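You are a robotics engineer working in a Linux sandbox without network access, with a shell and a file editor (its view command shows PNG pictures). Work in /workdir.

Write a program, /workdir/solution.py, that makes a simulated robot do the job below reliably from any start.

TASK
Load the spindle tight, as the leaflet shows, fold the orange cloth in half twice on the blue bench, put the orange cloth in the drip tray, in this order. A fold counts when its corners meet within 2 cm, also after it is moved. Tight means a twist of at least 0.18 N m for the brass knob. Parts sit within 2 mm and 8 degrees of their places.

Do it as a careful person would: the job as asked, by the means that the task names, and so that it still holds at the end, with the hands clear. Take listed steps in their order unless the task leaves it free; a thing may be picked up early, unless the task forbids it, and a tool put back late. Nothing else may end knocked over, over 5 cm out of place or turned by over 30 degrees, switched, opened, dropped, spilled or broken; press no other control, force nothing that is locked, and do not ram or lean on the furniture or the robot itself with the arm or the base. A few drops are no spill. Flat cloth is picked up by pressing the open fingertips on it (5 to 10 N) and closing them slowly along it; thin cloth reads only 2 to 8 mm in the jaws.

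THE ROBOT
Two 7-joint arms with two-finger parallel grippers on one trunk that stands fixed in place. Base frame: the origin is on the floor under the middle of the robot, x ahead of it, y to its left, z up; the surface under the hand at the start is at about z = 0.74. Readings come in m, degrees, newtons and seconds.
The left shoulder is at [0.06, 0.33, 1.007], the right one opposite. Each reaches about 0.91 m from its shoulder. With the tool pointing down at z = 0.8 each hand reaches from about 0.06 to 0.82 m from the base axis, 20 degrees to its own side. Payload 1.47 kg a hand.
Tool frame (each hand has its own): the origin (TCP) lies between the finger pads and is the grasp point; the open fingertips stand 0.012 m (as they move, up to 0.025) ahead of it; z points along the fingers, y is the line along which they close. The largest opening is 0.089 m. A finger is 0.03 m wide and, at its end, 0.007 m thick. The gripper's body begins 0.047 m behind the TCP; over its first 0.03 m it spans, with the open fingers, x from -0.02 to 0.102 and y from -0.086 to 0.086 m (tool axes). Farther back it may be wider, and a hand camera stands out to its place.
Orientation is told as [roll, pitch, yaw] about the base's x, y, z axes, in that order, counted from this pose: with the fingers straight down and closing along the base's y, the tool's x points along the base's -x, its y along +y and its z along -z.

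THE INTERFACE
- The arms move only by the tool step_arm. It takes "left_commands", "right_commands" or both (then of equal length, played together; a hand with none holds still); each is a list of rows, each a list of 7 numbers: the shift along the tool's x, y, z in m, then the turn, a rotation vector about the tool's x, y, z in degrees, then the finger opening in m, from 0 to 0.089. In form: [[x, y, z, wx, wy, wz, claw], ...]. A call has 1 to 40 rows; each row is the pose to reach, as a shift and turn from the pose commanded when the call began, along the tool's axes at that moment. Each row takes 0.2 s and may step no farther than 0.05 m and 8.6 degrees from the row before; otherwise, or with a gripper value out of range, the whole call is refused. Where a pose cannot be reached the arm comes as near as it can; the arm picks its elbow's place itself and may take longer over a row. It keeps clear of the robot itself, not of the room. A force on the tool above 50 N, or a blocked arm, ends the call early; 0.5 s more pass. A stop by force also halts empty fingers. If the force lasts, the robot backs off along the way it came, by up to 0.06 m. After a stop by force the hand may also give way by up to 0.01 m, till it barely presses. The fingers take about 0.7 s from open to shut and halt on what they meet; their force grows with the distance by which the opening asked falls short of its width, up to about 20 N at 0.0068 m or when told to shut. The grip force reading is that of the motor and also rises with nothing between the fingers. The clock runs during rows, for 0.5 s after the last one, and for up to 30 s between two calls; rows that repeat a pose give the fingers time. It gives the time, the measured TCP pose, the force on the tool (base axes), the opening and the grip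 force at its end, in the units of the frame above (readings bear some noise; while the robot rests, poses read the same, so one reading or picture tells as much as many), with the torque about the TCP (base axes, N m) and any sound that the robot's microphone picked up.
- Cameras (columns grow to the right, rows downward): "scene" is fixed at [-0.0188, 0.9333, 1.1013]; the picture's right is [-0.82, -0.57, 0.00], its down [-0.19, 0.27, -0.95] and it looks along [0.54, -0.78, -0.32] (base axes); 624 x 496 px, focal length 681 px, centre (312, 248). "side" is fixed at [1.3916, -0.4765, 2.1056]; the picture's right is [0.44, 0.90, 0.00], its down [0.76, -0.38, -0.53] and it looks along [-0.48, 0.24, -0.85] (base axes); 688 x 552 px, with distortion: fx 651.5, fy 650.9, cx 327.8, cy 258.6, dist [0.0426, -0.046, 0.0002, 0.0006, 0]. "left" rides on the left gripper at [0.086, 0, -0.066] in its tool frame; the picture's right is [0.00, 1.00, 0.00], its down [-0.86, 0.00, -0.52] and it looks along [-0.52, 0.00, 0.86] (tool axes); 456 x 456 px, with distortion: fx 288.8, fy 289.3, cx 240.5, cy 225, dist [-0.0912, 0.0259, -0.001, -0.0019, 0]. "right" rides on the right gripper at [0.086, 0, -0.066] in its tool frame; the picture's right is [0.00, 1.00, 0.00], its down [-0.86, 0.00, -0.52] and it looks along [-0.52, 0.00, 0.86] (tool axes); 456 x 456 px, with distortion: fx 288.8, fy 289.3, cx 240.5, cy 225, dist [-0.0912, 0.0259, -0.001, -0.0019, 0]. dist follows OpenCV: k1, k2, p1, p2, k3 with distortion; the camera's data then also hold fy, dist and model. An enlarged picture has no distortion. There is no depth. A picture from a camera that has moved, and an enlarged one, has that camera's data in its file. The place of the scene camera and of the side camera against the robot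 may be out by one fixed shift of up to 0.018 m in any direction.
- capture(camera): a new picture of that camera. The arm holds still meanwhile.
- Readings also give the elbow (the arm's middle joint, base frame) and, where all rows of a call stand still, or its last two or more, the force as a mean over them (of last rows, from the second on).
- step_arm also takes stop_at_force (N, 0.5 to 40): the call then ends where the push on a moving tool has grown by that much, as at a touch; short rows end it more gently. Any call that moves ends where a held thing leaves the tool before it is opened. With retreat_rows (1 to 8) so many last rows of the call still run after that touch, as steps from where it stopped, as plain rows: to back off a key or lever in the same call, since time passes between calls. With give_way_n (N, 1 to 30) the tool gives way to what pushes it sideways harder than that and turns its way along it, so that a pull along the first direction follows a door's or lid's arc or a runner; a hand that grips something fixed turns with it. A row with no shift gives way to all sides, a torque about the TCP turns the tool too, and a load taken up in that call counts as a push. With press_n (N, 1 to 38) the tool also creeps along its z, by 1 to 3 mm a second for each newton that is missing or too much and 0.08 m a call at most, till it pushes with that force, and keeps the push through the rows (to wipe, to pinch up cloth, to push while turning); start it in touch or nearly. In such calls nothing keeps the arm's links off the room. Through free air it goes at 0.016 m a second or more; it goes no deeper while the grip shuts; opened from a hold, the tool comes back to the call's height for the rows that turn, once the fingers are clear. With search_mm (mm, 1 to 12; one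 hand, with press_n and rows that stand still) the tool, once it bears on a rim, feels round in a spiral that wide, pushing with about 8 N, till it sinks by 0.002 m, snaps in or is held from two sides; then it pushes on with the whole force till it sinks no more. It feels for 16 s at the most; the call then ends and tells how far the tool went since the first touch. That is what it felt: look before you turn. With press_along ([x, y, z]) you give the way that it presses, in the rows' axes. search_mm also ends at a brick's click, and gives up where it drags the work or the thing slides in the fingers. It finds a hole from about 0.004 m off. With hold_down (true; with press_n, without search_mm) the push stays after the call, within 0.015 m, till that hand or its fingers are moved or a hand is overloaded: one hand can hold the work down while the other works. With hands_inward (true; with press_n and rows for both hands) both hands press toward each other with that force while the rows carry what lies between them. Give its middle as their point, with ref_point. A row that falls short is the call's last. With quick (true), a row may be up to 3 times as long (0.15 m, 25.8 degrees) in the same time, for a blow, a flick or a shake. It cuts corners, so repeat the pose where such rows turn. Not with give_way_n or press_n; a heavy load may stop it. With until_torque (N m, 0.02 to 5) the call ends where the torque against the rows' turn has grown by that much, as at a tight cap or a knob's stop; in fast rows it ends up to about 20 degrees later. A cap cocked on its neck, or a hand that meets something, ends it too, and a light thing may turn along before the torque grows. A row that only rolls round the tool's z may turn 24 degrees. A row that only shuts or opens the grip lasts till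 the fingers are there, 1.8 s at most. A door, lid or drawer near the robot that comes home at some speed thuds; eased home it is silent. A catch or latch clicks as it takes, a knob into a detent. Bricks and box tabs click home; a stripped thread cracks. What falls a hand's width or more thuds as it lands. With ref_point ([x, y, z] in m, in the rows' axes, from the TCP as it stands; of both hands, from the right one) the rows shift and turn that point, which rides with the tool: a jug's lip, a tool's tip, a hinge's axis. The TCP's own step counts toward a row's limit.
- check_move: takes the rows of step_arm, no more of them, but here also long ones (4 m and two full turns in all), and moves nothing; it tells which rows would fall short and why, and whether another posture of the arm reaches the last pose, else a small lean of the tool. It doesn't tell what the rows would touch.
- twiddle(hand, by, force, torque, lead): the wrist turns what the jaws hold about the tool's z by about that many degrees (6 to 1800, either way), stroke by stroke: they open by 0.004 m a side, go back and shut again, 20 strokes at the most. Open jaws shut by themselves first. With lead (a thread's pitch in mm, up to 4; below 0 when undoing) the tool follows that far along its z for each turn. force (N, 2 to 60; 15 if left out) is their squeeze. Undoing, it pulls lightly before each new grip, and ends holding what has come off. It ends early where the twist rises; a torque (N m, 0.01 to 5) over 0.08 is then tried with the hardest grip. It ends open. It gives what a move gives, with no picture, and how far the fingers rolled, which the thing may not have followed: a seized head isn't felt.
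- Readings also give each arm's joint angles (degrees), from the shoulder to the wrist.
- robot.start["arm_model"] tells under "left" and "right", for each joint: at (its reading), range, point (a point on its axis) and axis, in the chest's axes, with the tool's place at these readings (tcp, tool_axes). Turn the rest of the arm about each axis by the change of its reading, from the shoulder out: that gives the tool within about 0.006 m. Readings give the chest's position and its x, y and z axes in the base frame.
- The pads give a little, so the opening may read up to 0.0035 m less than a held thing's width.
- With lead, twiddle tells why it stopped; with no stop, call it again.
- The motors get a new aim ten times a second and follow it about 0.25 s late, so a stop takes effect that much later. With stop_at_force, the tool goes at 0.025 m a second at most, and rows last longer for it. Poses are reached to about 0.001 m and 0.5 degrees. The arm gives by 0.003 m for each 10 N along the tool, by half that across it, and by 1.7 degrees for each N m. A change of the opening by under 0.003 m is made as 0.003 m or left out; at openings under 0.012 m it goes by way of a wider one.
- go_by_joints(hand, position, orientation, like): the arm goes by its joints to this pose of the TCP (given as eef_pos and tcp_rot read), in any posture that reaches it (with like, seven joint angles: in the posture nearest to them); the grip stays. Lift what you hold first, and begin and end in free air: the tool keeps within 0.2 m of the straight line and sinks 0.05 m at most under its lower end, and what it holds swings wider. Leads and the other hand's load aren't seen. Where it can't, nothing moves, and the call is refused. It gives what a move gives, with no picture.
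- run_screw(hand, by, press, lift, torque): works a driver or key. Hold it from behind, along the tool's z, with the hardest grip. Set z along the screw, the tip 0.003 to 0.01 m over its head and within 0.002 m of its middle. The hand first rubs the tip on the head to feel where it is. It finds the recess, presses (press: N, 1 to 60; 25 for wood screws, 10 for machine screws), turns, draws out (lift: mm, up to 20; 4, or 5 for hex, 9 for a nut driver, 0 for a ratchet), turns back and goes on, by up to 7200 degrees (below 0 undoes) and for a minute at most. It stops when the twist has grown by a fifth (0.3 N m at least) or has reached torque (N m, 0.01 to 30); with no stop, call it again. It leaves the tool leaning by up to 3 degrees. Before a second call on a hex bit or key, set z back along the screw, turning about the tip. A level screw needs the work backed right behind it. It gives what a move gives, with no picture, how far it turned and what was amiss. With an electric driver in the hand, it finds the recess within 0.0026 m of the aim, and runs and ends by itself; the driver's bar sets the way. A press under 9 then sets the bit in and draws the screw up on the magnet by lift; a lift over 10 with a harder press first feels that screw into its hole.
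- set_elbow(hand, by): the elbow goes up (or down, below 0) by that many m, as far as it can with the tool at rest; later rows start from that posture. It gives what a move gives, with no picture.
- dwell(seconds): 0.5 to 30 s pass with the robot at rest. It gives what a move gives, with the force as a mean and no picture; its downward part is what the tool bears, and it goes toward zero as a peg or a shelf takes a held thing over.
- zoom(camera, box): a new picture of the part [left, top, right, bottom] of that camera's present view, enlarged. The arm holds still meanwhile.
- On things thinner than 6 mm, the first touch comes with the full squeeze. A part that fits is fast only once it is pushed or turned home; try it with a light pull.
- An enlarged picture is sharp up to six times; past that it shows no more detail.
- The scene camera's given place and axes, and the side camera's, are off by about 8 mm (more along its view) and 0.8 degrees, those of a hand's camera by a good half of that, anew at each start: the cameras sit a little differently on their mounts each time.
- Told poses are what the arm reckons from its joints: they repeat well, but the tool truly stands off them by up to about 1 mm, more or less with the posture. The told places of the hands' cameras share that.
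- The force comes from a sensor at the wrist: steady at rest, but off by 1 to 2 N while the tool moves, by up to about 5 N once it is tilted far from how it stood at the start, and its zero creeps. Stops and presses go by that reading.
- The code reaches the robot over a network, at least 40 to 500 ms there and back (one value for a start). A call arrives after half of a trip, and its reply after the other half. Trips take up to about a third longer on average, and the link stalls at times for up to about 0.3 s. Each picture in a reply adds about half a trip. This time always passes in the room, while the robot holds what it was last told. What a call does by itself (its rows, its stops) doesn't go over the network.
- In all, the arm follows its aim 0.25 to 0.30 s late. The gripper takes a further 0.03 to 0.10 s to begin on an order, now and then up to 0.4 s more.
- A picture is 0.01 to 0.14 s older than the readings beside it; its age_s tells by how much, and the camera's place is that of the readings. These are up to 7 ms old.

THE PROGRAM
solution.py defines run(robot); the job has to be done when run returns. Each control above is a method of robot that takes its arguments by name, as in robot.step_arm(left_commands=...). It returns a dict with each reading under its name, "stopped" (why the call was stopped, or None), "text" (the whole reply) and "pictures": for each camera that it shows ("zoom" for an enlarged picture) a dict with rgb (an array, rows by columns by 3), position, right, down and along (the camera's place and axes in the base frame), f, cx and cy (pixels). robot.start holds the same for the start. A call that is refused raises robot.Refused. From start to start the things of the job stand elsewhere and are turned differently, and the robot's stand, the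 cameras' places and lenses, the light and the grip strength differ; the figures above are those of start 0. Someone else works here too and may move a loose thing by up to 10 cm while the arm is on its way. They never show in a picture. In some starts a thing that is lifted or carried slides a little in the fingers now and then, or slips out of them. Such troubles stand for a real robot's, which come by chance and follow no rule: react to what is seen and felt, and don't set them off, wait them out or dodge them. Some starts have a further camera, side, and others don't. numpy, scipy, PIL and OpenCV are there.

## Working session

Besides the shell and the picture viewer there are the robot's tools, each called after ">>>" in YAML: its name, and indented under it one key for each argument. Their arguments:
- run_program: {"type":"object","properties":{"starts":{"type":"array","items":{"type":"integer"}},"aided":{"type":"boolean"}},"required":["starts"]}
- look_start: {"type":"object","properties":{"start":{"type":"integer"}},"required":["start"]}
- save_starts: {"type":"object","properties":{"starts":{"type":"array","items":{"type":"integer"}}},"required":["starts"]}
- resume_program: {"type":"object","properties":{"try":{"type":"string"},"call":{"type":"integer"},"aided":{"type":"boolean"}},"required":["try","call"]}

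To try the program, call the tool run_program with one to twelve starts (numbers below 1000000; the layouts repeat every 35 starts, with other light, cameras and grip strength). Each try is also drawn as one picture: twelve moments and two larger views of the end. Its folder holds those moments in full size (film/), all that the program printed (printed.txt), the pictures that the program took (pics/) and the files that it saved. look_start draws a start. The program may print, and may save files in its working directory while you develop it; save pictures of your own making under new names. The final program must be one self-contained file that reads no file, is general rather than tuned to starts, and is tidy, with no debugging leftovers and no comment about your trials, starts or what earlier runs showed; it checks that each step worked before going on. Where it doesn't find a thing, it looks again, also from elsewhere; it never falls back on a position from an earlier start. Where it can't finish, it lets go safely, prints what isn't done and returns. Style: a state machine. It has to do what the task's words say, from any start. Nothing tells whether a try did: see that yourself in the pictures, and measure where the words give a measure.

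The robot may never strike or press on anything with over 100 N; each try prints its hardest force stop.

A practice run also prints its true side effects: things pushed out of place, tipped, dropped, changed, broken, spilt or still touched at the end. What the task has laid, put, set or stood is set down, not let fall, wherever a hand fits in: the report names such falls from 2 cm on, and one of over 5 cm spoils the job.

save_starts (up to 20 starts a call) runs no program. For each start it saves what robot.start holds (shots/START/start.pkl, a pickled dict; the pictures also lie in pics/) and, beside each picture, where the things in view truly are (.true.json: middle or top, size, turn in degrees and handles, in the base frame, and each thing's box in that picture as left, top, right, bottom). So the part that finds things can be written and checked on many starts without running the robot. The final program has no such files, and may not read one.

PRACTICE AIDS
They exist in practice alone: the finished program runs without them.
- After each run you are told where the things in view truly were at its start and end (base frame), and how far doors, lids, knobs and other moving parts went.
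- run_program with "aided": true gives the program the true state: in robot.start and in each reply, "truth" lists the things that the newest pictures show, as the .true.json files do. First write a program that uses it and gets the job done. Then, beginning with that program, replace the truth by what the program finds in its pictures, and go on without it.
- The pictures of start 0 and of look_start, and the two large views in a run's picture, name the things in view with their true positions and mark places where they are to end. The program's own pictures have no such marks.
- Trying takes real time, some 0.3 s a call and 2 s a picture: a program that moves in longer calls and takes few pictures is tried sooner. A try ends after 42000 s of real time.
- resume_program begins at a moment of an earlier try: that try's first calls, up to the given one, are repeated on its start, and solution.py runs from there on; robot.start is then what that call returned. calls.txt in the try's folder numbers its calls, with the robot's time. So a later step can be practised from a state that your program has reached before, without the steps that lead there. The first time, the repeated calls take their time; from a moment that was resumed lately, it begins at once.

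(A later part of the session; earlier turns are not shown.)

```bash
cd /workdir; cat dev/e3.py; cat dev/e5.py; cat mk dbgs montn.py mont.py
```

```text
def run(robot):
    b=Bot(robot); b.fixed=robot.start['pictures']; H='left'
    T0=list(b.truth); g=lambda n:[np.array(t['centre']) for t in T0 if t['name']==n]
    sp=g('dipping spindle')[0]; S=g('white spacer')
    plan=[(S[2],0,22,.016,.014),(g('large stator')[0],0,22,.048,.020),(S[1],-30,0,.016,.014),(g('medium stator')[0],0,0,.040,.017),(S[0],90,0,.016,.014),(g('small stator')[0],0,0,.032,.015)]
    seat=0.748
    for s,yaw,lean,d,h in plan:
        R=ori(yaw,lean); tip=np.array([0,0,tip_z(d)]); up=0.0066 if lean else 0.003
        G=np.array([s[0],s[1],0.74+up])-R@tip
        b.move(H,[G[0],G[1],0.90],R,d+0.016); b.move(H,G+[0,0,0.02],R); b.move(H,G,R,v=0.01,hold=1); b.show(H)
        b.grip(H,d-0.008); b.show(H,'grip')
        b.move(H,[G[0],G[1],0.90]); R=ori(0,lean)
        G=np.array([sp[0],sp[1],0.85+up])-R@tip
        b.move(H,[G[0],G[1],0.90],R); b.move(H,G+[0,0,0.004],R,hold=2); b.show(H,'above')
        b.zoom_at(H,[sp[0],sp[1],0.855],0.08)
        b.by(H,[0,0,-0.02],v=0.002,stop_at_force=3); b.show(H,'ins')
        if b.last['stopped']:
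            b.grip(H,None,hold=3,press_n=5,search_mm=4,press_along=list(map(float,R.T@[0,0,-1.]))); b.show(H,'search')
        b.move(H,[*b.cmd[H][0][:2],G[2]-0.85+seat-0.003],v=0.005,stop_at_force=4); b.show(H,'down')
        dbg('bottom at',b.pose(H)[0][2]-G[2]+0.85); seat+=h
        b.zoom_at('scene',[sp[0],sp[1],0.81],0.18)
        b.grip(H,d+0.012); b.show(H)
        b.move(H,[G[0],G[1],0.90]); b.cap(H); sp=np.array(b.thing('dipping spindle')[0]['centre']); dbg(b.thing('dipping spindle'))
    s=g('brass knob')[0]; R=ori(0); d=.026;up=0.011; tip=np.array([0,0,tip_z(d)])
    G=np.array([s[0],s[1],0.74+up])-R@tip
    b.move(H,[G[0],G[1],0.90],R,d+0.016); b.move(H,G+[0,0,0.02],R); b.move(H,G,R,v=0.01,hold=1); b.show(H)
    b.grip(H,d-0.008); b.show(H,'grip'); b.move(H,[G[0],G[1],0.91])
    G=np.array([sp[0],sp[1],0.85+up])-R@tip
    b.move(H,[G[0],G[1],0.91],R); b.move(H,G+[0,0,0.004],R,hold=2); b.show(H,'above')
    b.zoom_at(H,[sp[0],sp[1],0.855],0.08)
    b.by(H,[0,0,-0.02],v=0.001,stop_at_force=3); b.show(H,'ins');dbg('bottom at',b.pose(H)[0][2]-G[2]+0.85)
    b.zoom_at('scene',[sp[0],sp[1],0.845],0.06)
    b.save()
def run(robot):
    H='left'
    r=robot.dwell(seconds=0.5); st=robot.start; robot.start=r
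    b=Bot(robot); b.w[H]=0.018; b.fixed=SCENE0
    sp=[0.559,0.13]
    def tr():
        b.zoom_at('scene',[sp[0],sp[1],0.81],0.14)
        dbg('    ',[(t['name'][:5],t['centre'],t['yaw'],t['tilt']) for t in b.truth if t['name'] in('dipping spindle','brass knob','small stator')])
    def turn(a,step,w,dz=0,hold=0,show=True,**k):
        n=int(np.ceil(abs(a)/step))
        rows=[[0,0,dz*(i+1)/n,0,0,a*(i+1)/n,w] for i in range(n)]
        b.call('step_arm',left_commands=rows+[rows[-1]]*hold,**k); b.w[H]=w; b.cmd[H]=b.pose(H)
        if show: b.show(H,f'turn {a}')
    def grip(w): b.call('step_arm',left_commands=[[0,0,0,0,0,0,w]]); b.w[H]=w
    z=b.pose(H)[0][2]
    turn(50,20,0.018,press_n=4)
    for i in range(8):
        grip(0.036); turn(-270,23,0.036,dz=b.pose(H)[0][2]-z,show=False); grip(0.0)
        turn(270,23,0.0,press_n=4,until_torque=0.08); z=max(z-0.00094,0.8772)
        if b.last['stopped']: break
    tr()
    grip(0.036); yaw=b.last[H+'_tcp_rot'][2]; yaw+=360*(yaw<-55); turn(yaw-120,23,0.036,dz=b.pose(H)[0][2]-z); grip(0.0)
    for press in (8,14,):
        turn(0.01,1,0.0,hold=6,press_n=press)
        for i in range(5): turn(6,2,0.0,press_n=press)
        tr()
    grip(0.036); turn(0.01,1,0.036,dz=b.pose(H)[0][2]-z); grip(0.)
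    turn(0.01,1,0.0,hold=8,press_n=14)
    for i in range(8): turn(-2,1,0.0,press_n=14)
    tr()
    b.save()
#!/bin/bash
cd /workdir; f=""; for a in "$@"; do f="$f dev/$a.py"; done; cat dev/x_base.py $f > solution.py; python3 -m py_compile solution.py
#!/bin/bash
# dbgs N [width]: debug logs of the last N runs
for d in $(ls -d /workdir/runs/* | tail -$1); do echo "## $(basename $d)"; sed 's/ e\[0. 0. 0.\]//; s/stopped in row/row/' $d/dbg.txt | cut -c1-${2:-220}; done
import sys,glob,cv2,numpy as np,os
# montn.py N size [pick]: one row per run for the last N runs
N=int(sys.argv[1]);S=int(sys.argv[2]); rows=[]
for run in sorted(glob.glob('/workdir/runs/*'))[-N:]:
    fs=sorted(f for f in glob.glob(run+'/pics/*.png') if not os.path.basename(f).startswith('000'))
    if len(sys.argv)>3: fs=[fs[int(i)] for i in sys.argv[3].split(',') if -len(fs)<=int(i)<len(fs)]
    ims=[]
    for f in fs:
        i=cv2.imread(f)
        if i.shape[0]==i.shape[1]: i=i[::-1,::-1].copy()
        H=int(S*0.8); k=min(S/i.shape[1],H/i.shape[0]); i=cv2.resize(i,None,fx=k,fy=k,interpolation=cv2.INTER_AREA)
        o=np.zeros((H,S,3),np.uint8); o[:i.shape[0],:i.shape[1]]=i[:H,:S]
        cv2.putText(o,os.path.basename(run)[:3]+' '+os.path.basename(f)[:-4],(3,14),0,0.5,(0,255,255),1); ims.append(o)
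    rows.append(ims)
m=max(map(len,rows))
cv2.imwrite('/workdir/v.png',np.vstack([np.hstack(r+[np.zeros((int(S*0.8),S,3),np.uint8)]*(m-len(r))) for r in rows]))
import sys,glob,cv2,numpy as np,os
# mont.py run cols size [indices...]
run=sorted(glob.glob('/workdir/runs/'+sys.argv[1]+'*'))[-1]; cols=int(sys.argv[2]); S=int(sys.argv[3])
fs=sorted(f for f in glob.glob(run+'/pics/*.png') if not os.path.basename(f).startswith('000'))
if len(sys.argv)>4:
    sel=[]
    for a in sys.argv[4:]:
        lo,hi=(a.split('-')+[a])[:2] if '-' in a else (a,a)
        sel+=[f for f in fs if int(lo)<=int(os.path.basename(f).split('_')[0])<=int(hi)]
    fs=sel
ims=[]
for f in fs:
    i=cv2.imread(f)
    if i.shape[0]==i.shape[1]: i=i[::-1,::-1].copy()
    k=S/max(i.shape[:2]); i=cv2.resize(i,None,fx=k,fy=k,interpolation=cv2.INTER_AREA if k<1 else cv2.INTER_CUBIC)
    o=np.zeros((S,S,3),np.uint8); o[:i.shape[0],:i.shape[1]]=i[:S,:S]
    cv2.putText(o,os.path.basename(f)[:-4],(3,14),0,0.5,(0,255,255),1); ims.append(o)
while len(ims)%cols: ims.append(np.zeros((S,S,3),np.uint8))
cv2.imwrite('/workdir/v.png',np.vstack([np.hstack(ims[i:i+cols]) for i in range(0,len(ims),cols)]))
```

```bash
cd /workdir; python3 - <<'E'
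import cv2,numpy as np
ims=[cv2.imread(f'start0/pics/000_{c}.png') for c in('scene','side','left','right')]
H=552
o=[cv2.copyMakeBorder(i,0,H-i.shape[0],0,688-i.shape[1],cv2.BORDER_CONSTANT) for i in ims]
cv2.imwrite('v.png',np.vstack([np.hstack(o[:2]),np.hstack(o[2:])]))
E
cat shots/0/pics/000_scene.true.json | python3 -c "
import json,sys
for t in json.load(sys.stdin): print(t)" | cut -c1-600; for i in 0 2 5 6 7 28; do echo; cat runs/020_start$i/dbg.txt | cut -c1-250; done
```

```text
time_s
things

{'h': 0.035, 'inn': 0.03, 'out': 0.01}
pinch [(0.0024, 13.0), (0.0024, 19.9)]
    done [[76, 158, 1], [84, -141, 1], [88, -139, 2], [77, 151, 3]] 0.748 0.51 spread 299
   w [(0.006, 5.3)]
   w [(0.0036, 19.9), (0.0072, 8.6)]
    hang [[58, 96, 38], [58, 92, 39], [66, 91, 50], [56, 101, 44]] 0.925 0.06 spread 15
    done2 [[58, 69, 3], [56, 67, 1], [64, 55, 1], [54, 65, 6]] 0.759 0.27 spread 15
   w [(0.0053, 19.9)]
    pinched [[56, 75, 2], [55, 71, 1], [63, 61, 1], [53, 71, 6]] 0.767 0.25 spread 16
    mid [[64, -45, 3], [63, -48, 1], [73, -57, 1], [61, -50, 6]] 0.788 0.24 spread 15
    tray [[119, -232, 7], [118, -234, 6], [128, -243, 5], [116, -236, 9]] 0.76 0.26 spread 14
{'name': 'drip tray', 'top': [0.495, -0.453, 0.744], 'size': [0.219, 0.219], 'yaw': -82.0} {'name': 'drip tray', 'top': [0.495, -0.453, 0.744], 'size': [0.219, 0.219], 'yaw': -82.0}

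{'h': 0.035, 'inn': 0.022, 'out': 0.012}
pinch [(0.0026, 27.7), (0.0026, 27.5)]
    done [[-8, 150, 1], [-11, -148, 1], [-9, -147, 2], [-7, 143, 3]] 0.747 0.51 spread 298
   w [(0.0051, 5.3)]
   w [(0.0051, 5.0), (0.0048, 27.8)]
    hang [[-34, 105, 37], [-38, 86, 35], [-38, 81, 39], [-37, 110, 44]] 0.922 0.06 spread 29
    done2 [[-30, 50, 4], [-38, 48, 2], [-33, 34, 1], [-34, 53, 5]] 0.768 0.27 spread 19
   w [(0.0, 22.8)]
    pinched [[-31, 45, 4], [-38, 39, 2], [-34, 25, 1], [-35, 47, 5]] 0.767 0.26 spread 22
    mid [[-31, 45, 4], [-38, 39, 2], [-34, 25, 1], [-35, 46, 5]] 0.763 0.27 spread 21
    tray [[-31, 45, 4], [-38, 39, 2], [-34, 25, 1], [-35, 46, 5]] 0.763 0.27 spread 21
{'name': 'drip tray', 'top': [0.621, -0.349, 0.744], 'size': [0.219, 0.219], 'yaw': -91.0} {'name': 'drip tray', 'top': [0.621, -0.349, 0.744], 'size': [0.219, 0.219], 'yaw': -91.0}

{'h': 0.07, 'inn': 0.03, 'out': 0.01}
pinch [(0.0023, 18.9), (0.0023, 28.2)]
    done [[31, 154, 1], [36, -145, 1], [37, -144, 2], [32, 147, 3]] 0.748 0.51 spread 299
   w [(0.0053, 3.7)]
   w [(0.0053, 4.2), (0.011, 27.7)]
    hang [[-4, 87, 23], [10, 86, 41], [14, 84, 44], [5, 94, 42]] 0.924 0.07 spread 28
    done2 [[2, 72, 4], [12, 50, 2], [19, 39, 1], [0, 68, 5]] 0.763 0.28 spread 37
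   w [(0.0068, 8.7)]
    pinched [[0, 75, 3], [11, 53, 2], [19, 42, 1], [-1, 71, 5]] 0.771 0.27 spread 38
    mid [[2, -89, 3], [16, -109, 3], [23, -121, 1], [1, -92, 5]] 0.821 0.21 spread 38
    tray [[13, -281, 9], [25, -296, 7], [32, -307, 5], [11, -287, 10]] 0.763 0.28 spread 33
{'name': 'drip tray', 'top': [0.492, -0.326, 0.744], 'size': [0.219, 0.219], 'yaw': -83.0} {'name': 'drip tray', 'top': [0.492, -0.326, 0.744], 'size': [0.219, 0.219], 'yaw': -83.0}

{'h': 0.045, 'inn': 0.022, 'out': 0.012}
pinch [(0.0027, 4.9), (0.0032, 2.1)]
    done [[91, 154, 1], [97, -144, 1], [98, -144, 3], [92, 147, 3]] 0.747 0.52 spread 298
   w [(0.0036, 23.5)]
   w [(0.0036, 23.4), (0.0044, 24.1)]
    hang [[69, 91, 36], [58, 80, 28], [78, 88, 52], [71, 101, 48]] 0.925 0.07 spread 32
    done2 [[70, 70, 1], [55, 67, 1], [79, 38, 1], [70, 63, 6]] 0.768 0.28 spread 37
   w [(0.0053, 14.8)]
    pinched [[68, 65, 1], [54, 64, 1], [79, 34, 1], [67, 58, 6]] 0.771 0.26 spread 39
    mid [[90, -34, 1], [76, -40, 1], [110, -59, 1], [91, -41, 6]] 0.796 0.24 spread 39
    tray [[167, -199, 5], [152, -201, 5], [184, -214, 5], [168, -205, 11]] 0.763 0.27 spread 34
{'name': 'drip tray', 'top': [0.507, -0.365, 0.744], 'size': [0.219, 0.219], 'yaw': -86.0} {'name': 'drip tray', 'top': [0.507, -0.365, 0.744], 'size': [0.219, 0.219], 'yaw': -86.0}

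{'h': 0.16, 'inn': 0.03, 'out': 0.01}
pinch [(0.003, 3.0), (0.0023, 23.7)]
    done [[-8, 152, 1], [-1, -147, 1], [1, -146, 2], [-8, 145, 3]] 0.746 0.52 spread 299
   w [(0.0042, 16.2)]
   w [(0.0042, 16.3), (0.0053, 16.7)]
    hang [[-27, 108, 40], [-26, 99, 40], [-19, 98, 49], [-30, 112, 46]] 0.924 0.06 spread 18
    done2 [[-29, 66, 4], [-31, 59, 2], [-22, 45, 1], [-32, 62, 6]] 0.764 0.27 spread 22
   w [(0.0061, 16.2)]
    pinched [[-33, 72, 4], [-34, 66, 2], [-25, 52, 1], [-36, 69, 6]] 0.767 0.26 spread 21
    mid [[-17, -193, 17], [-14, -198, 18], [-8, -214, 28], [-20, -185, 25]] 0.912 0.07 spread 32
    tray [[2, -239, 7], [5, -242, 6], [15, -266, 5], [0, -241, 9]] 0.766 0.27 spread 30
{'name': 'drip tray', 'top': [0.496, -0.378, 0.744], 'size': [0.219, 0.219], 'yaw': -91.0} {'name': 'drip tray', 'top': [0.496, -0.378, 0.744], 'size': [0.219, 0.219], 'yaw': -91.0}

{'h': 0.07, 'inn': 0.022, 'out': 0.012}
pinch [(0.0023, 29.3), (0.0023, 27.9)]
    done [[96, 151, 1], [99, -147, 1], [102, -147, 2], [97, 145, 3]] 0.748 0.52 spread 298
   w [(0.0048, 9.1)]
   w [(0.0048, 9.1), (0.0044, 18.5)]
    hang [[72, 91, 36], [69, 71, 38], [70, 66, 44], [71, 98, 45]] 0.924 0.06 spread 32
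    done2 [[73, 61, 5], [71, 57, 3], [75, 47, 1], [70, 59, 6]] 0.762 0.26 spread 15
   w [(0.0048, 23.9)]
    pinched [[69, 61, 5], [68, 57, 3], [72, 47, 1], [66, 56, 7]] 0.766 0.24 spread 14
    mid [[121, -137, 5], [119, -141, 3], [120, -151, 1], [117, -141, 7]] 0.824 0.2 spread 15
    tray [[92, -325, 9], [90, -327, 7], [89, -336, 5], [87, -329, 10]] 0.758 0.27 spread 12
{'name': 'drip tray', 'top': [0.461, -0.418, 0.744], 'size': [0.219, 0.219], 'yaw': -124.0} {'name': 'drip tray', 'top': [0.461, -0.418, 0.744], 'size': [0.219, 0.219], 'yaw': -124.0}
```

View /workdir/v.png

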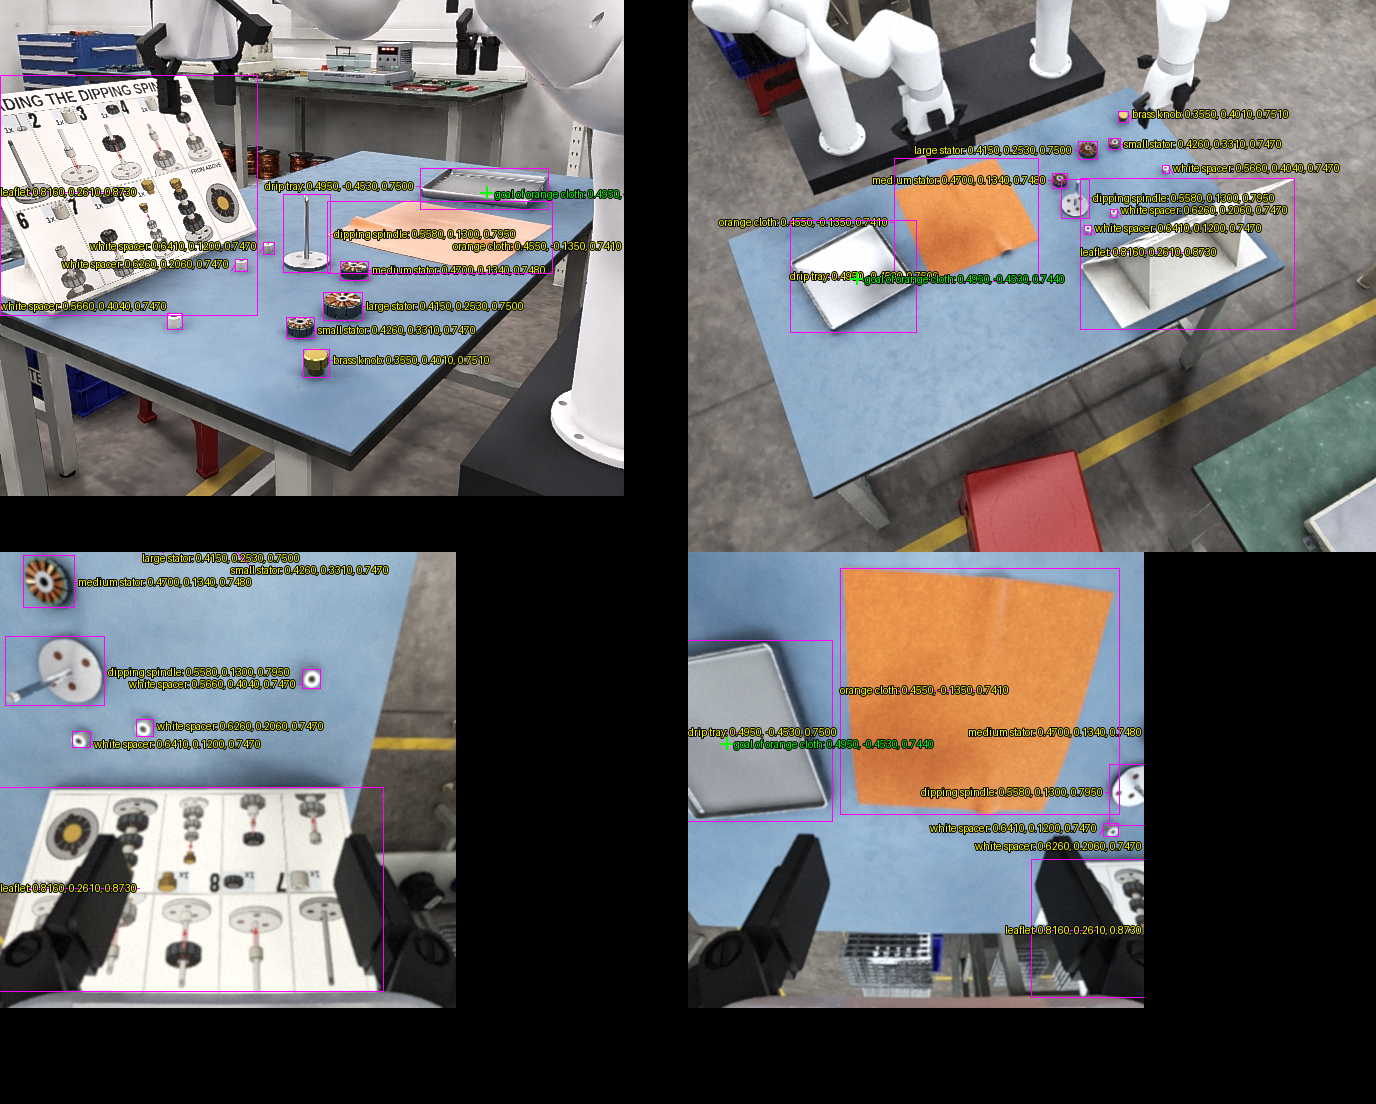

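```bash
cd /workdir; for e in 8 9 10 11; do echo "=== e$e"; cat dev/e$e.py | cut -c1-260; done; cat runs/020_start0/printed.txt | head -20; tail -5 runs/020_start0/calls.txt | cut -c1-200
```

```text
=== e8
VAR={(0.428,-0.146):dict(W=0.04,off=0.0),(0.42,-0.07):dict(W=0.04,off=0.005),(0.426,-0.094):dict(W=0.06,off=0.0)}
def run(robot):
    b=Bot(robot); b.fixed=robot.start['pictures']; L,Rr='left','right'
    c=b.thing('orange cloth')[0]; V=VAR[min(VAR,key=lambda k:np.hypot(k[0]-c['centre'][0],k[1]-c['centre'][1]))]; dbg(V)
    def cl(tag='',cam='scene',P=(0.45,-0.13,0.78),size=0.45):
        b.zoom_at(cam,P,size); c=b.thing('orange cloth')[0]; dbg('   ',tag,c['own_corners'],c['top_z'],c['lies_open']); return np.array(c['own_corners'])
    at=lambda p,z:np.array([p[0],p[1],z])
    C=np.array(c['own_corners']); C=C[np.argsort(np.mod(np.arctan2(*(C-C.mean(0))[:,1::-1].T)-np.pi/2,2*np.pi))] # nl, nr, fr, fl
    ex=(C[2]-C[1]+C[3]-C[0]); ex[2]=0; ex/=np.linalg.norm(ex); ey=np.array([-ex[1],ex[0],0]); yaw=np.degrees(np.arctan2(ex[1],ex[0]))
    W=V['W']; P={L:(C[0]+C[3])/2-ey*0.016+ex*V['off'],Rr:(C[1]+C[2])/2+ey*0.016+ex*V['off']}; O={L:ori(yaw+90),Rr:ori(yaw-90)}; M=C.mean(0)
    b.go({h:[(at(P[h],0.92),O[h],W),(at(P[h],0.772),O[h],W)] for h in P})
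    b.go({h:[(None,None,W)] for h in P},hold=6,press_n=7)
    b.go({h:[(None,None,0.0)] for h in P},n=12,hold=2,press_n=7); b.show(L); b.show(Rr)
    b.go({h:[(at(P[h],0.92),O[h],0),(at(P[h]+ex*0.04,0.92),O[h],0)] for h in P},v=0.02); cl('hang',P=at(M,0.82),size=0.35)
    path=[(0.04,0.895),(0.02,0.885),(-0.01,0.87),(-0.04,0.85),(-0.07,0.82),(-0.09,0.79),(-0.11,0.772)]
    b.go({h:[(at(P[h]+ex*s,z),O[h],0) for s,z in path] for h in P},v=0.015); cl('laid',P=at(M,0.76),size=0.35)
    b.go({h:[(at(P[h]-ex*0.12,0.772),None,0.02),(at(P[h]-ex*0.135,0.775),None,0.02)] for h in P},n=3)
    b.go({h:[(at(P[h]-ex*0.135,0.95),O[h],0.03)] for h in P}); C2=cl('done',P=at(M,0.75),size=0.35)
    # second fold, one hand in the middle
    E=np.array([C2[C2@ey>M@ey].mean(0),C2[C2@ey<M@ey].mean(0)]); m=E.mean(0)-ex*0.06; h=Rr; R=ori(yaw)
    b.go({L:[([0.35,0.3,1.0],None,None)],Rr:[(at(m,0.92),R,W)]}); b.move(h,at(m,0.775))
    b.grip(h,W,hold=6,press_n=9); b.grip(h,0,n=12,hold=2,press_n=9); b.show(h)
    b.go({h:[(at(m,0.93),R,0)]},v=0.02); cl('hang',P=at(m,0.82),size=0.3)
    b.go({h:[(at(m+ey*(s-0.04)*-1-ey*0.06,z),R,0) for s,z in path]},v=0.015)
    e=b.cmd[h][0]; b.go({h:[(e+ey*0.01,None,0.02),(e+ey*0.025,None,0.02)]},n=3); b.by(h,[0,0,0.17]); cl('done2',P=at(m,0.75),size=0.3)
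=== e9
VAR={(0.455,-0.135):dict(W=0.04,roll=0,press=9,a=0.005),(0.42,-0.07):dict(W=0.04,roll=35,press=9,a=0.005),(0.426,-0.094):dict(W=0.03,roll=35,press=9,a=0.0),(0.542,-0.066):dict(W=0.04,roll=35,press=6,a=-0.005)}
Z=np.array([0,0,1.]); at=lambda p,z:np.array([p[0],p[1],z])
def lay(b,ends,d,hang,roll,floor=0.74,extra=0.05,cb=None):
    travel=hang+extra; k=np.cross(Z,d); tr={h:[] for h in ends}; t=np.array([0,0,tip_z(0)])
    for h,(e,R) in ends.items():
        for s,z,r in [(-travel-0.02,hang+0.02,0),(-0.035,0.02,1),(0,0.008+0.006*roll/35,1)]:
            Q=Rot.from_rotvec(k*np.radians(roll*r)).as_matrix()@R; tr[h].append((at(e+d*s,floor+z)-Q@t,Q,0))
    b.go({h:tr[h][:1] for h in tr},v=0.02,rv=6,hold=2)
    if cb: cb('pre')
    b.go({h:tr[h][1:] for h in tr},v=0.015)
    if cb: cb('laid')
    b.go({h:[(b.cmd[h][0]+d*0.01,None,0.02),(b.cmd[h][0]+d*0.03+Z*0.003,None,0.02)] for h in tr},n=3)
    b.go({h:[(at(b.cmd[h][0],0.93),ends[h][1],0.03)] for h in tr})
def run(robot):
    b=Bot(robot); b.fixed=robot.start['pictures']; L,Rr='left','right'
    c=b.thing('orange cloth')[0]; V=VAR[min(VAR,key=lambda k:np.hypot(k[0]-c['centre'][0],k[1]-c['centre'][1]))]; dbg(V); tray=[t for t in b.thing('drip tray') if 'top' in t][0]
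    def cl(tag='',P=(0.45,-0.13,0.78),size=0.45):
        b.zoom_at('scene',P,size); c=b.thing('orange cloth')[0]; C=np.array(c['own_corners']); dbg('   ',tag,c['own_corners'],c['top_z'],c['lies_open'],'spread',round(np.linalg.norm(C[:,None]-C,axis=2).max(),3)); return C
    C=np.array(c['own_corners']); C=C[np.argsort(np.mod(np.arctan2(*(C-C.mean(0))[:,1::-1].T)-np.pi/2,2*np.pi))] # nl, nr, fr, fl
    ex=(C[2]-C[1]+C[3]-C[0]); ex[2]=0; ex/=np.linalg.norm(ex); ey=np.array([-ex[1],ex[0],0]); yaw=np.degrees(np.arctan2(ex[1],ex[0]))
    W=0.04; P={L:(C[0]+C[3])/2-ey*0.016,Rr:(C[1]+C[2])/2+ey*0.016}; O={L:ori(yaw+90),Rr:ori(yaw-90)}; M=C.mean(0)
    b.go({h:[(at(P[h],0.92),O[h],W),(at(P[h],0.772),O[h],W)] for h in P})
    b.go({h:[(None,None,W)] for h in P},hold=6,press_n=7)
    b.go({h:[(None,None,0.0)] for h in P},n=12,hold=2,press_n=7); b.show(L); b.show(Rr)
    P={L:(P[L]+P[Rr])/2+ey*(0.1485-0.016),Rr:(P[L]+P[Rr])/2-ey*(0.1485-0.016)}
    b.go({h:[(at(P[h],0.92),O[h],0)] for h in P},v=0.02); b.show(L)
    lay(b,{h:(P[h]-ex*0.11,O[h]) for h in P},-ex,0.138,V['roll'],extra=0.03)
    C2=cl('done',P=at(M,0.75),size=0.35)
    E=np.array([C2[C2@ey>M@ey].mean(0),C2[C2@ey<M@ey].mean(0)]); m=E.mean(0)-ex*0.072; h=Rr; R=ori(yaw); W=V['W']
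    b.go({L:[([0.35,0.3,1.0],None,None)],Rr:[(at(m,0.92),R,W)]}); b.move(h,at(m,0.775))
    b.grip(h,W,hold=6,press_n=V['press']); b.grip(h,0,n=12,hold=2,press_n=V['press']); b.show(h)
    b.go({h:[(at(m,0.93),R,0)]},v=0.02)
    d=b.fixed['scene']['right'].copy(); d[2]=0; d/=np.linalg.norm(d); R=ori(np.degrees(np.arctan2(d[1],d[0]))%360-270)
    lay(b,{h:(M+d*0.07,R)},d,0.13,V['roll'],cb=lambda t:cl(t,P=at(b.cmd[h][0],0.82 if t=='pre' else 0.76)-d*(0 if t=='pre' else 0.05),size=0.22))
    C3=cl('done2',P=at(M,0.75),size=0.22)
    m=M+d*(C3.mean(0)@d-M@d+0.146+V['a']-0.02); W=0.04
    b.move(h,at(m,0.78),R,W); b.grip(h,W,hold=6,press_n=V['press']); b.grip(h,0,n=12,hold=2,press_n=V['press']); b.show(h); cl('pinch',P=at(m,0.76),size=0.12)
    b.go({h:[(at(m-d*0.03,0.84),R,0),(at(m-d*0.1,0.95),R,0)]},v=0.02); cl('hang3',P=at(m-d*0.1,0.84),size=0.25)
    y=(tray['yaw']+45)%90-45-90; d=np.array([np.cos(np.radians(y)),np.sin(np.radians(y)),0]); T=np.array(tray['top'])
    lay(b,{h:(T+d*0.055,ori(y+90))},d,0.13,0,floor=0.744,extra=0.03); cl('tray',P=T,size=0.25); dbg(tray)
=== e10
VAR={(0.455,-0.135):dict(W=0.04,lean=18,press=7,roll=0),(0.503,0.008):dict(W=0.04,lean=18,press=4,roll=0),(0.573,-0.084):dict(W=0.04,lean=18,press=7,roll=25),(0.542,-0.066):dict(W=0.046,lean=18,press=7,roll=25)}
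def run(robot):
    b=Bot(robot); b.fixed=robot.start['pictures']
    c=b.thing('orange cloth')[0]; V=VAR[min(VAR,key=lambda k:np.hypot(k[0]-c['centre'][0],k[1]-c['centre'][1]))]; dbg(V)
    try:
        home(b); C2,M,ex,ey,yaw=fold1(b); E=C2.mean(0)
        P={L:E-ex*0.138,Rr:E-ex*0.008}; O={L:ori(yaw,V['lean']),Rr:ori(yaw-180,V['lean'])}
        b.go({L:[(tcp(at(P[L]+ey*0.13,0.92),O[L]),O[L],None)],Rr:[(tcp(at(P[Rr]-ey*0.13,0.92),O[Rr]),O[Rr],None)]})
        pinch(b,P,O,V['W'],V['press']); m=E-ex*0.07; cl(b,'pinched',at(m,0.76),0.3)
        b.go({h:[(tcp(at(P[h],0.90),O[h]),O[h],0)] for h in P},v=0.02)
        lay(b,{h:(P[h]-ey*0.08,O[h]) for h in P},-ey,0.13,V['roll'],extra=0.03,cb=lambda t:(cl(b,t,P=at(m+ey*0.05,0.8),size=0.3),t=='pre' and b.cap(Rr)))
        cl(b,'done2',P=at(m,0.75),size=0.25); b.cap(Rr)
    except SystemExit: pass
=== e11
def run(robot):
    b=Bot(robot); J=lambda h,t:dbg(t,h,np.round(b.last[h+'_joint angles']).astype(int),b.last[h+'_elbow'],b.last['time_s'])
    for h,p,yaw,like in(('left',[0.42,0.3,1.08],90,[0,0,0,110,0,70,-90]),('right',[0.42,-0.3,1.08],-90,[0,0,0,110,0,70,-90])):
        J(h,'start'); r=b.call('go_by_joints',hand=h,position=p,orientation=[0,0,yaw],like=like); b.cmd[h]=(np.array(p),ori(yaw)); J(h,'joints'); dbg(b.extra(r))
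    try:
        for p,yaw,lean in [([0.3,0.2,0.9],90,0),([0.55,0.1,0.9],150,0),([0.55,0.1,0.9],180,20),([0.25,0.1,0.9],90,20),([0.4,-0.1,0.9],0,20),([0.4,-0.2,0.85],0,20),([0.3,0.45,0.9],90,0),([0.42,0.3,1.08],90,0)]:
            b.move('left',p,ori(yaw,lean)); J('left',(p,yaw,lean))
        for p,yaw,lean in [([0.3,-0.2,0.9],-90,0),([0.55,-0.1,0.9],-170,20),([0.55,0.05,0.9],-180,20),([0.4,-0.55,0.9],-90,0),([0.42,-0.3,1.08],-90,0)]:
            b.move('right',p,ori(yaw,lean)); J('right',(p,yaw,lean))
        r=b.call('set_elbow',hand='left',by=0.3); J('left','up'); dbg(b.extra(r))
        r=robot.check_move(left_commands=[[0,0.3,0,0,0,0,0.05],[0.9,0.3,0,0,0,0,0.05]]); dbg({k:v for k,v in r.items() if 'left_' not in k and 'right_' not in k})
    except SystemExit: pass
38 100.7 s step_arm
39 101.5 s step_arm
40 103.0 s step_arm
41 103.0 s zoom
42 103.2 s capture
```

```bash
cd /workdir; python3 montn.py 6 420 2,3 && python3 - <<'E'
import cv2,numpy as np
i=cv2.imread('/workdir/v.png'); h=i.shape[0]//2
cv2.imwrite('/workdir/v.png',np.hstack([i[:h],i[h:]]))
E
ls runs/020_start0/pics
```

```text
000_left.json
000_left.png
000_right.json
000_right.png
000_scene.json
000_scene.png
000_side.json
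000_side.png
015_zoom.json
015_zoom.png
028_zoom.json
028_zoom.png
033_zoom.json
033_zoom.png
039_right.json
039_right.png
044_zoom.json
044_zoom.png
046_zoom.json
046_zoom.png
053_zoom.json
053_zoom.png
054_right.json
054_right.png
```

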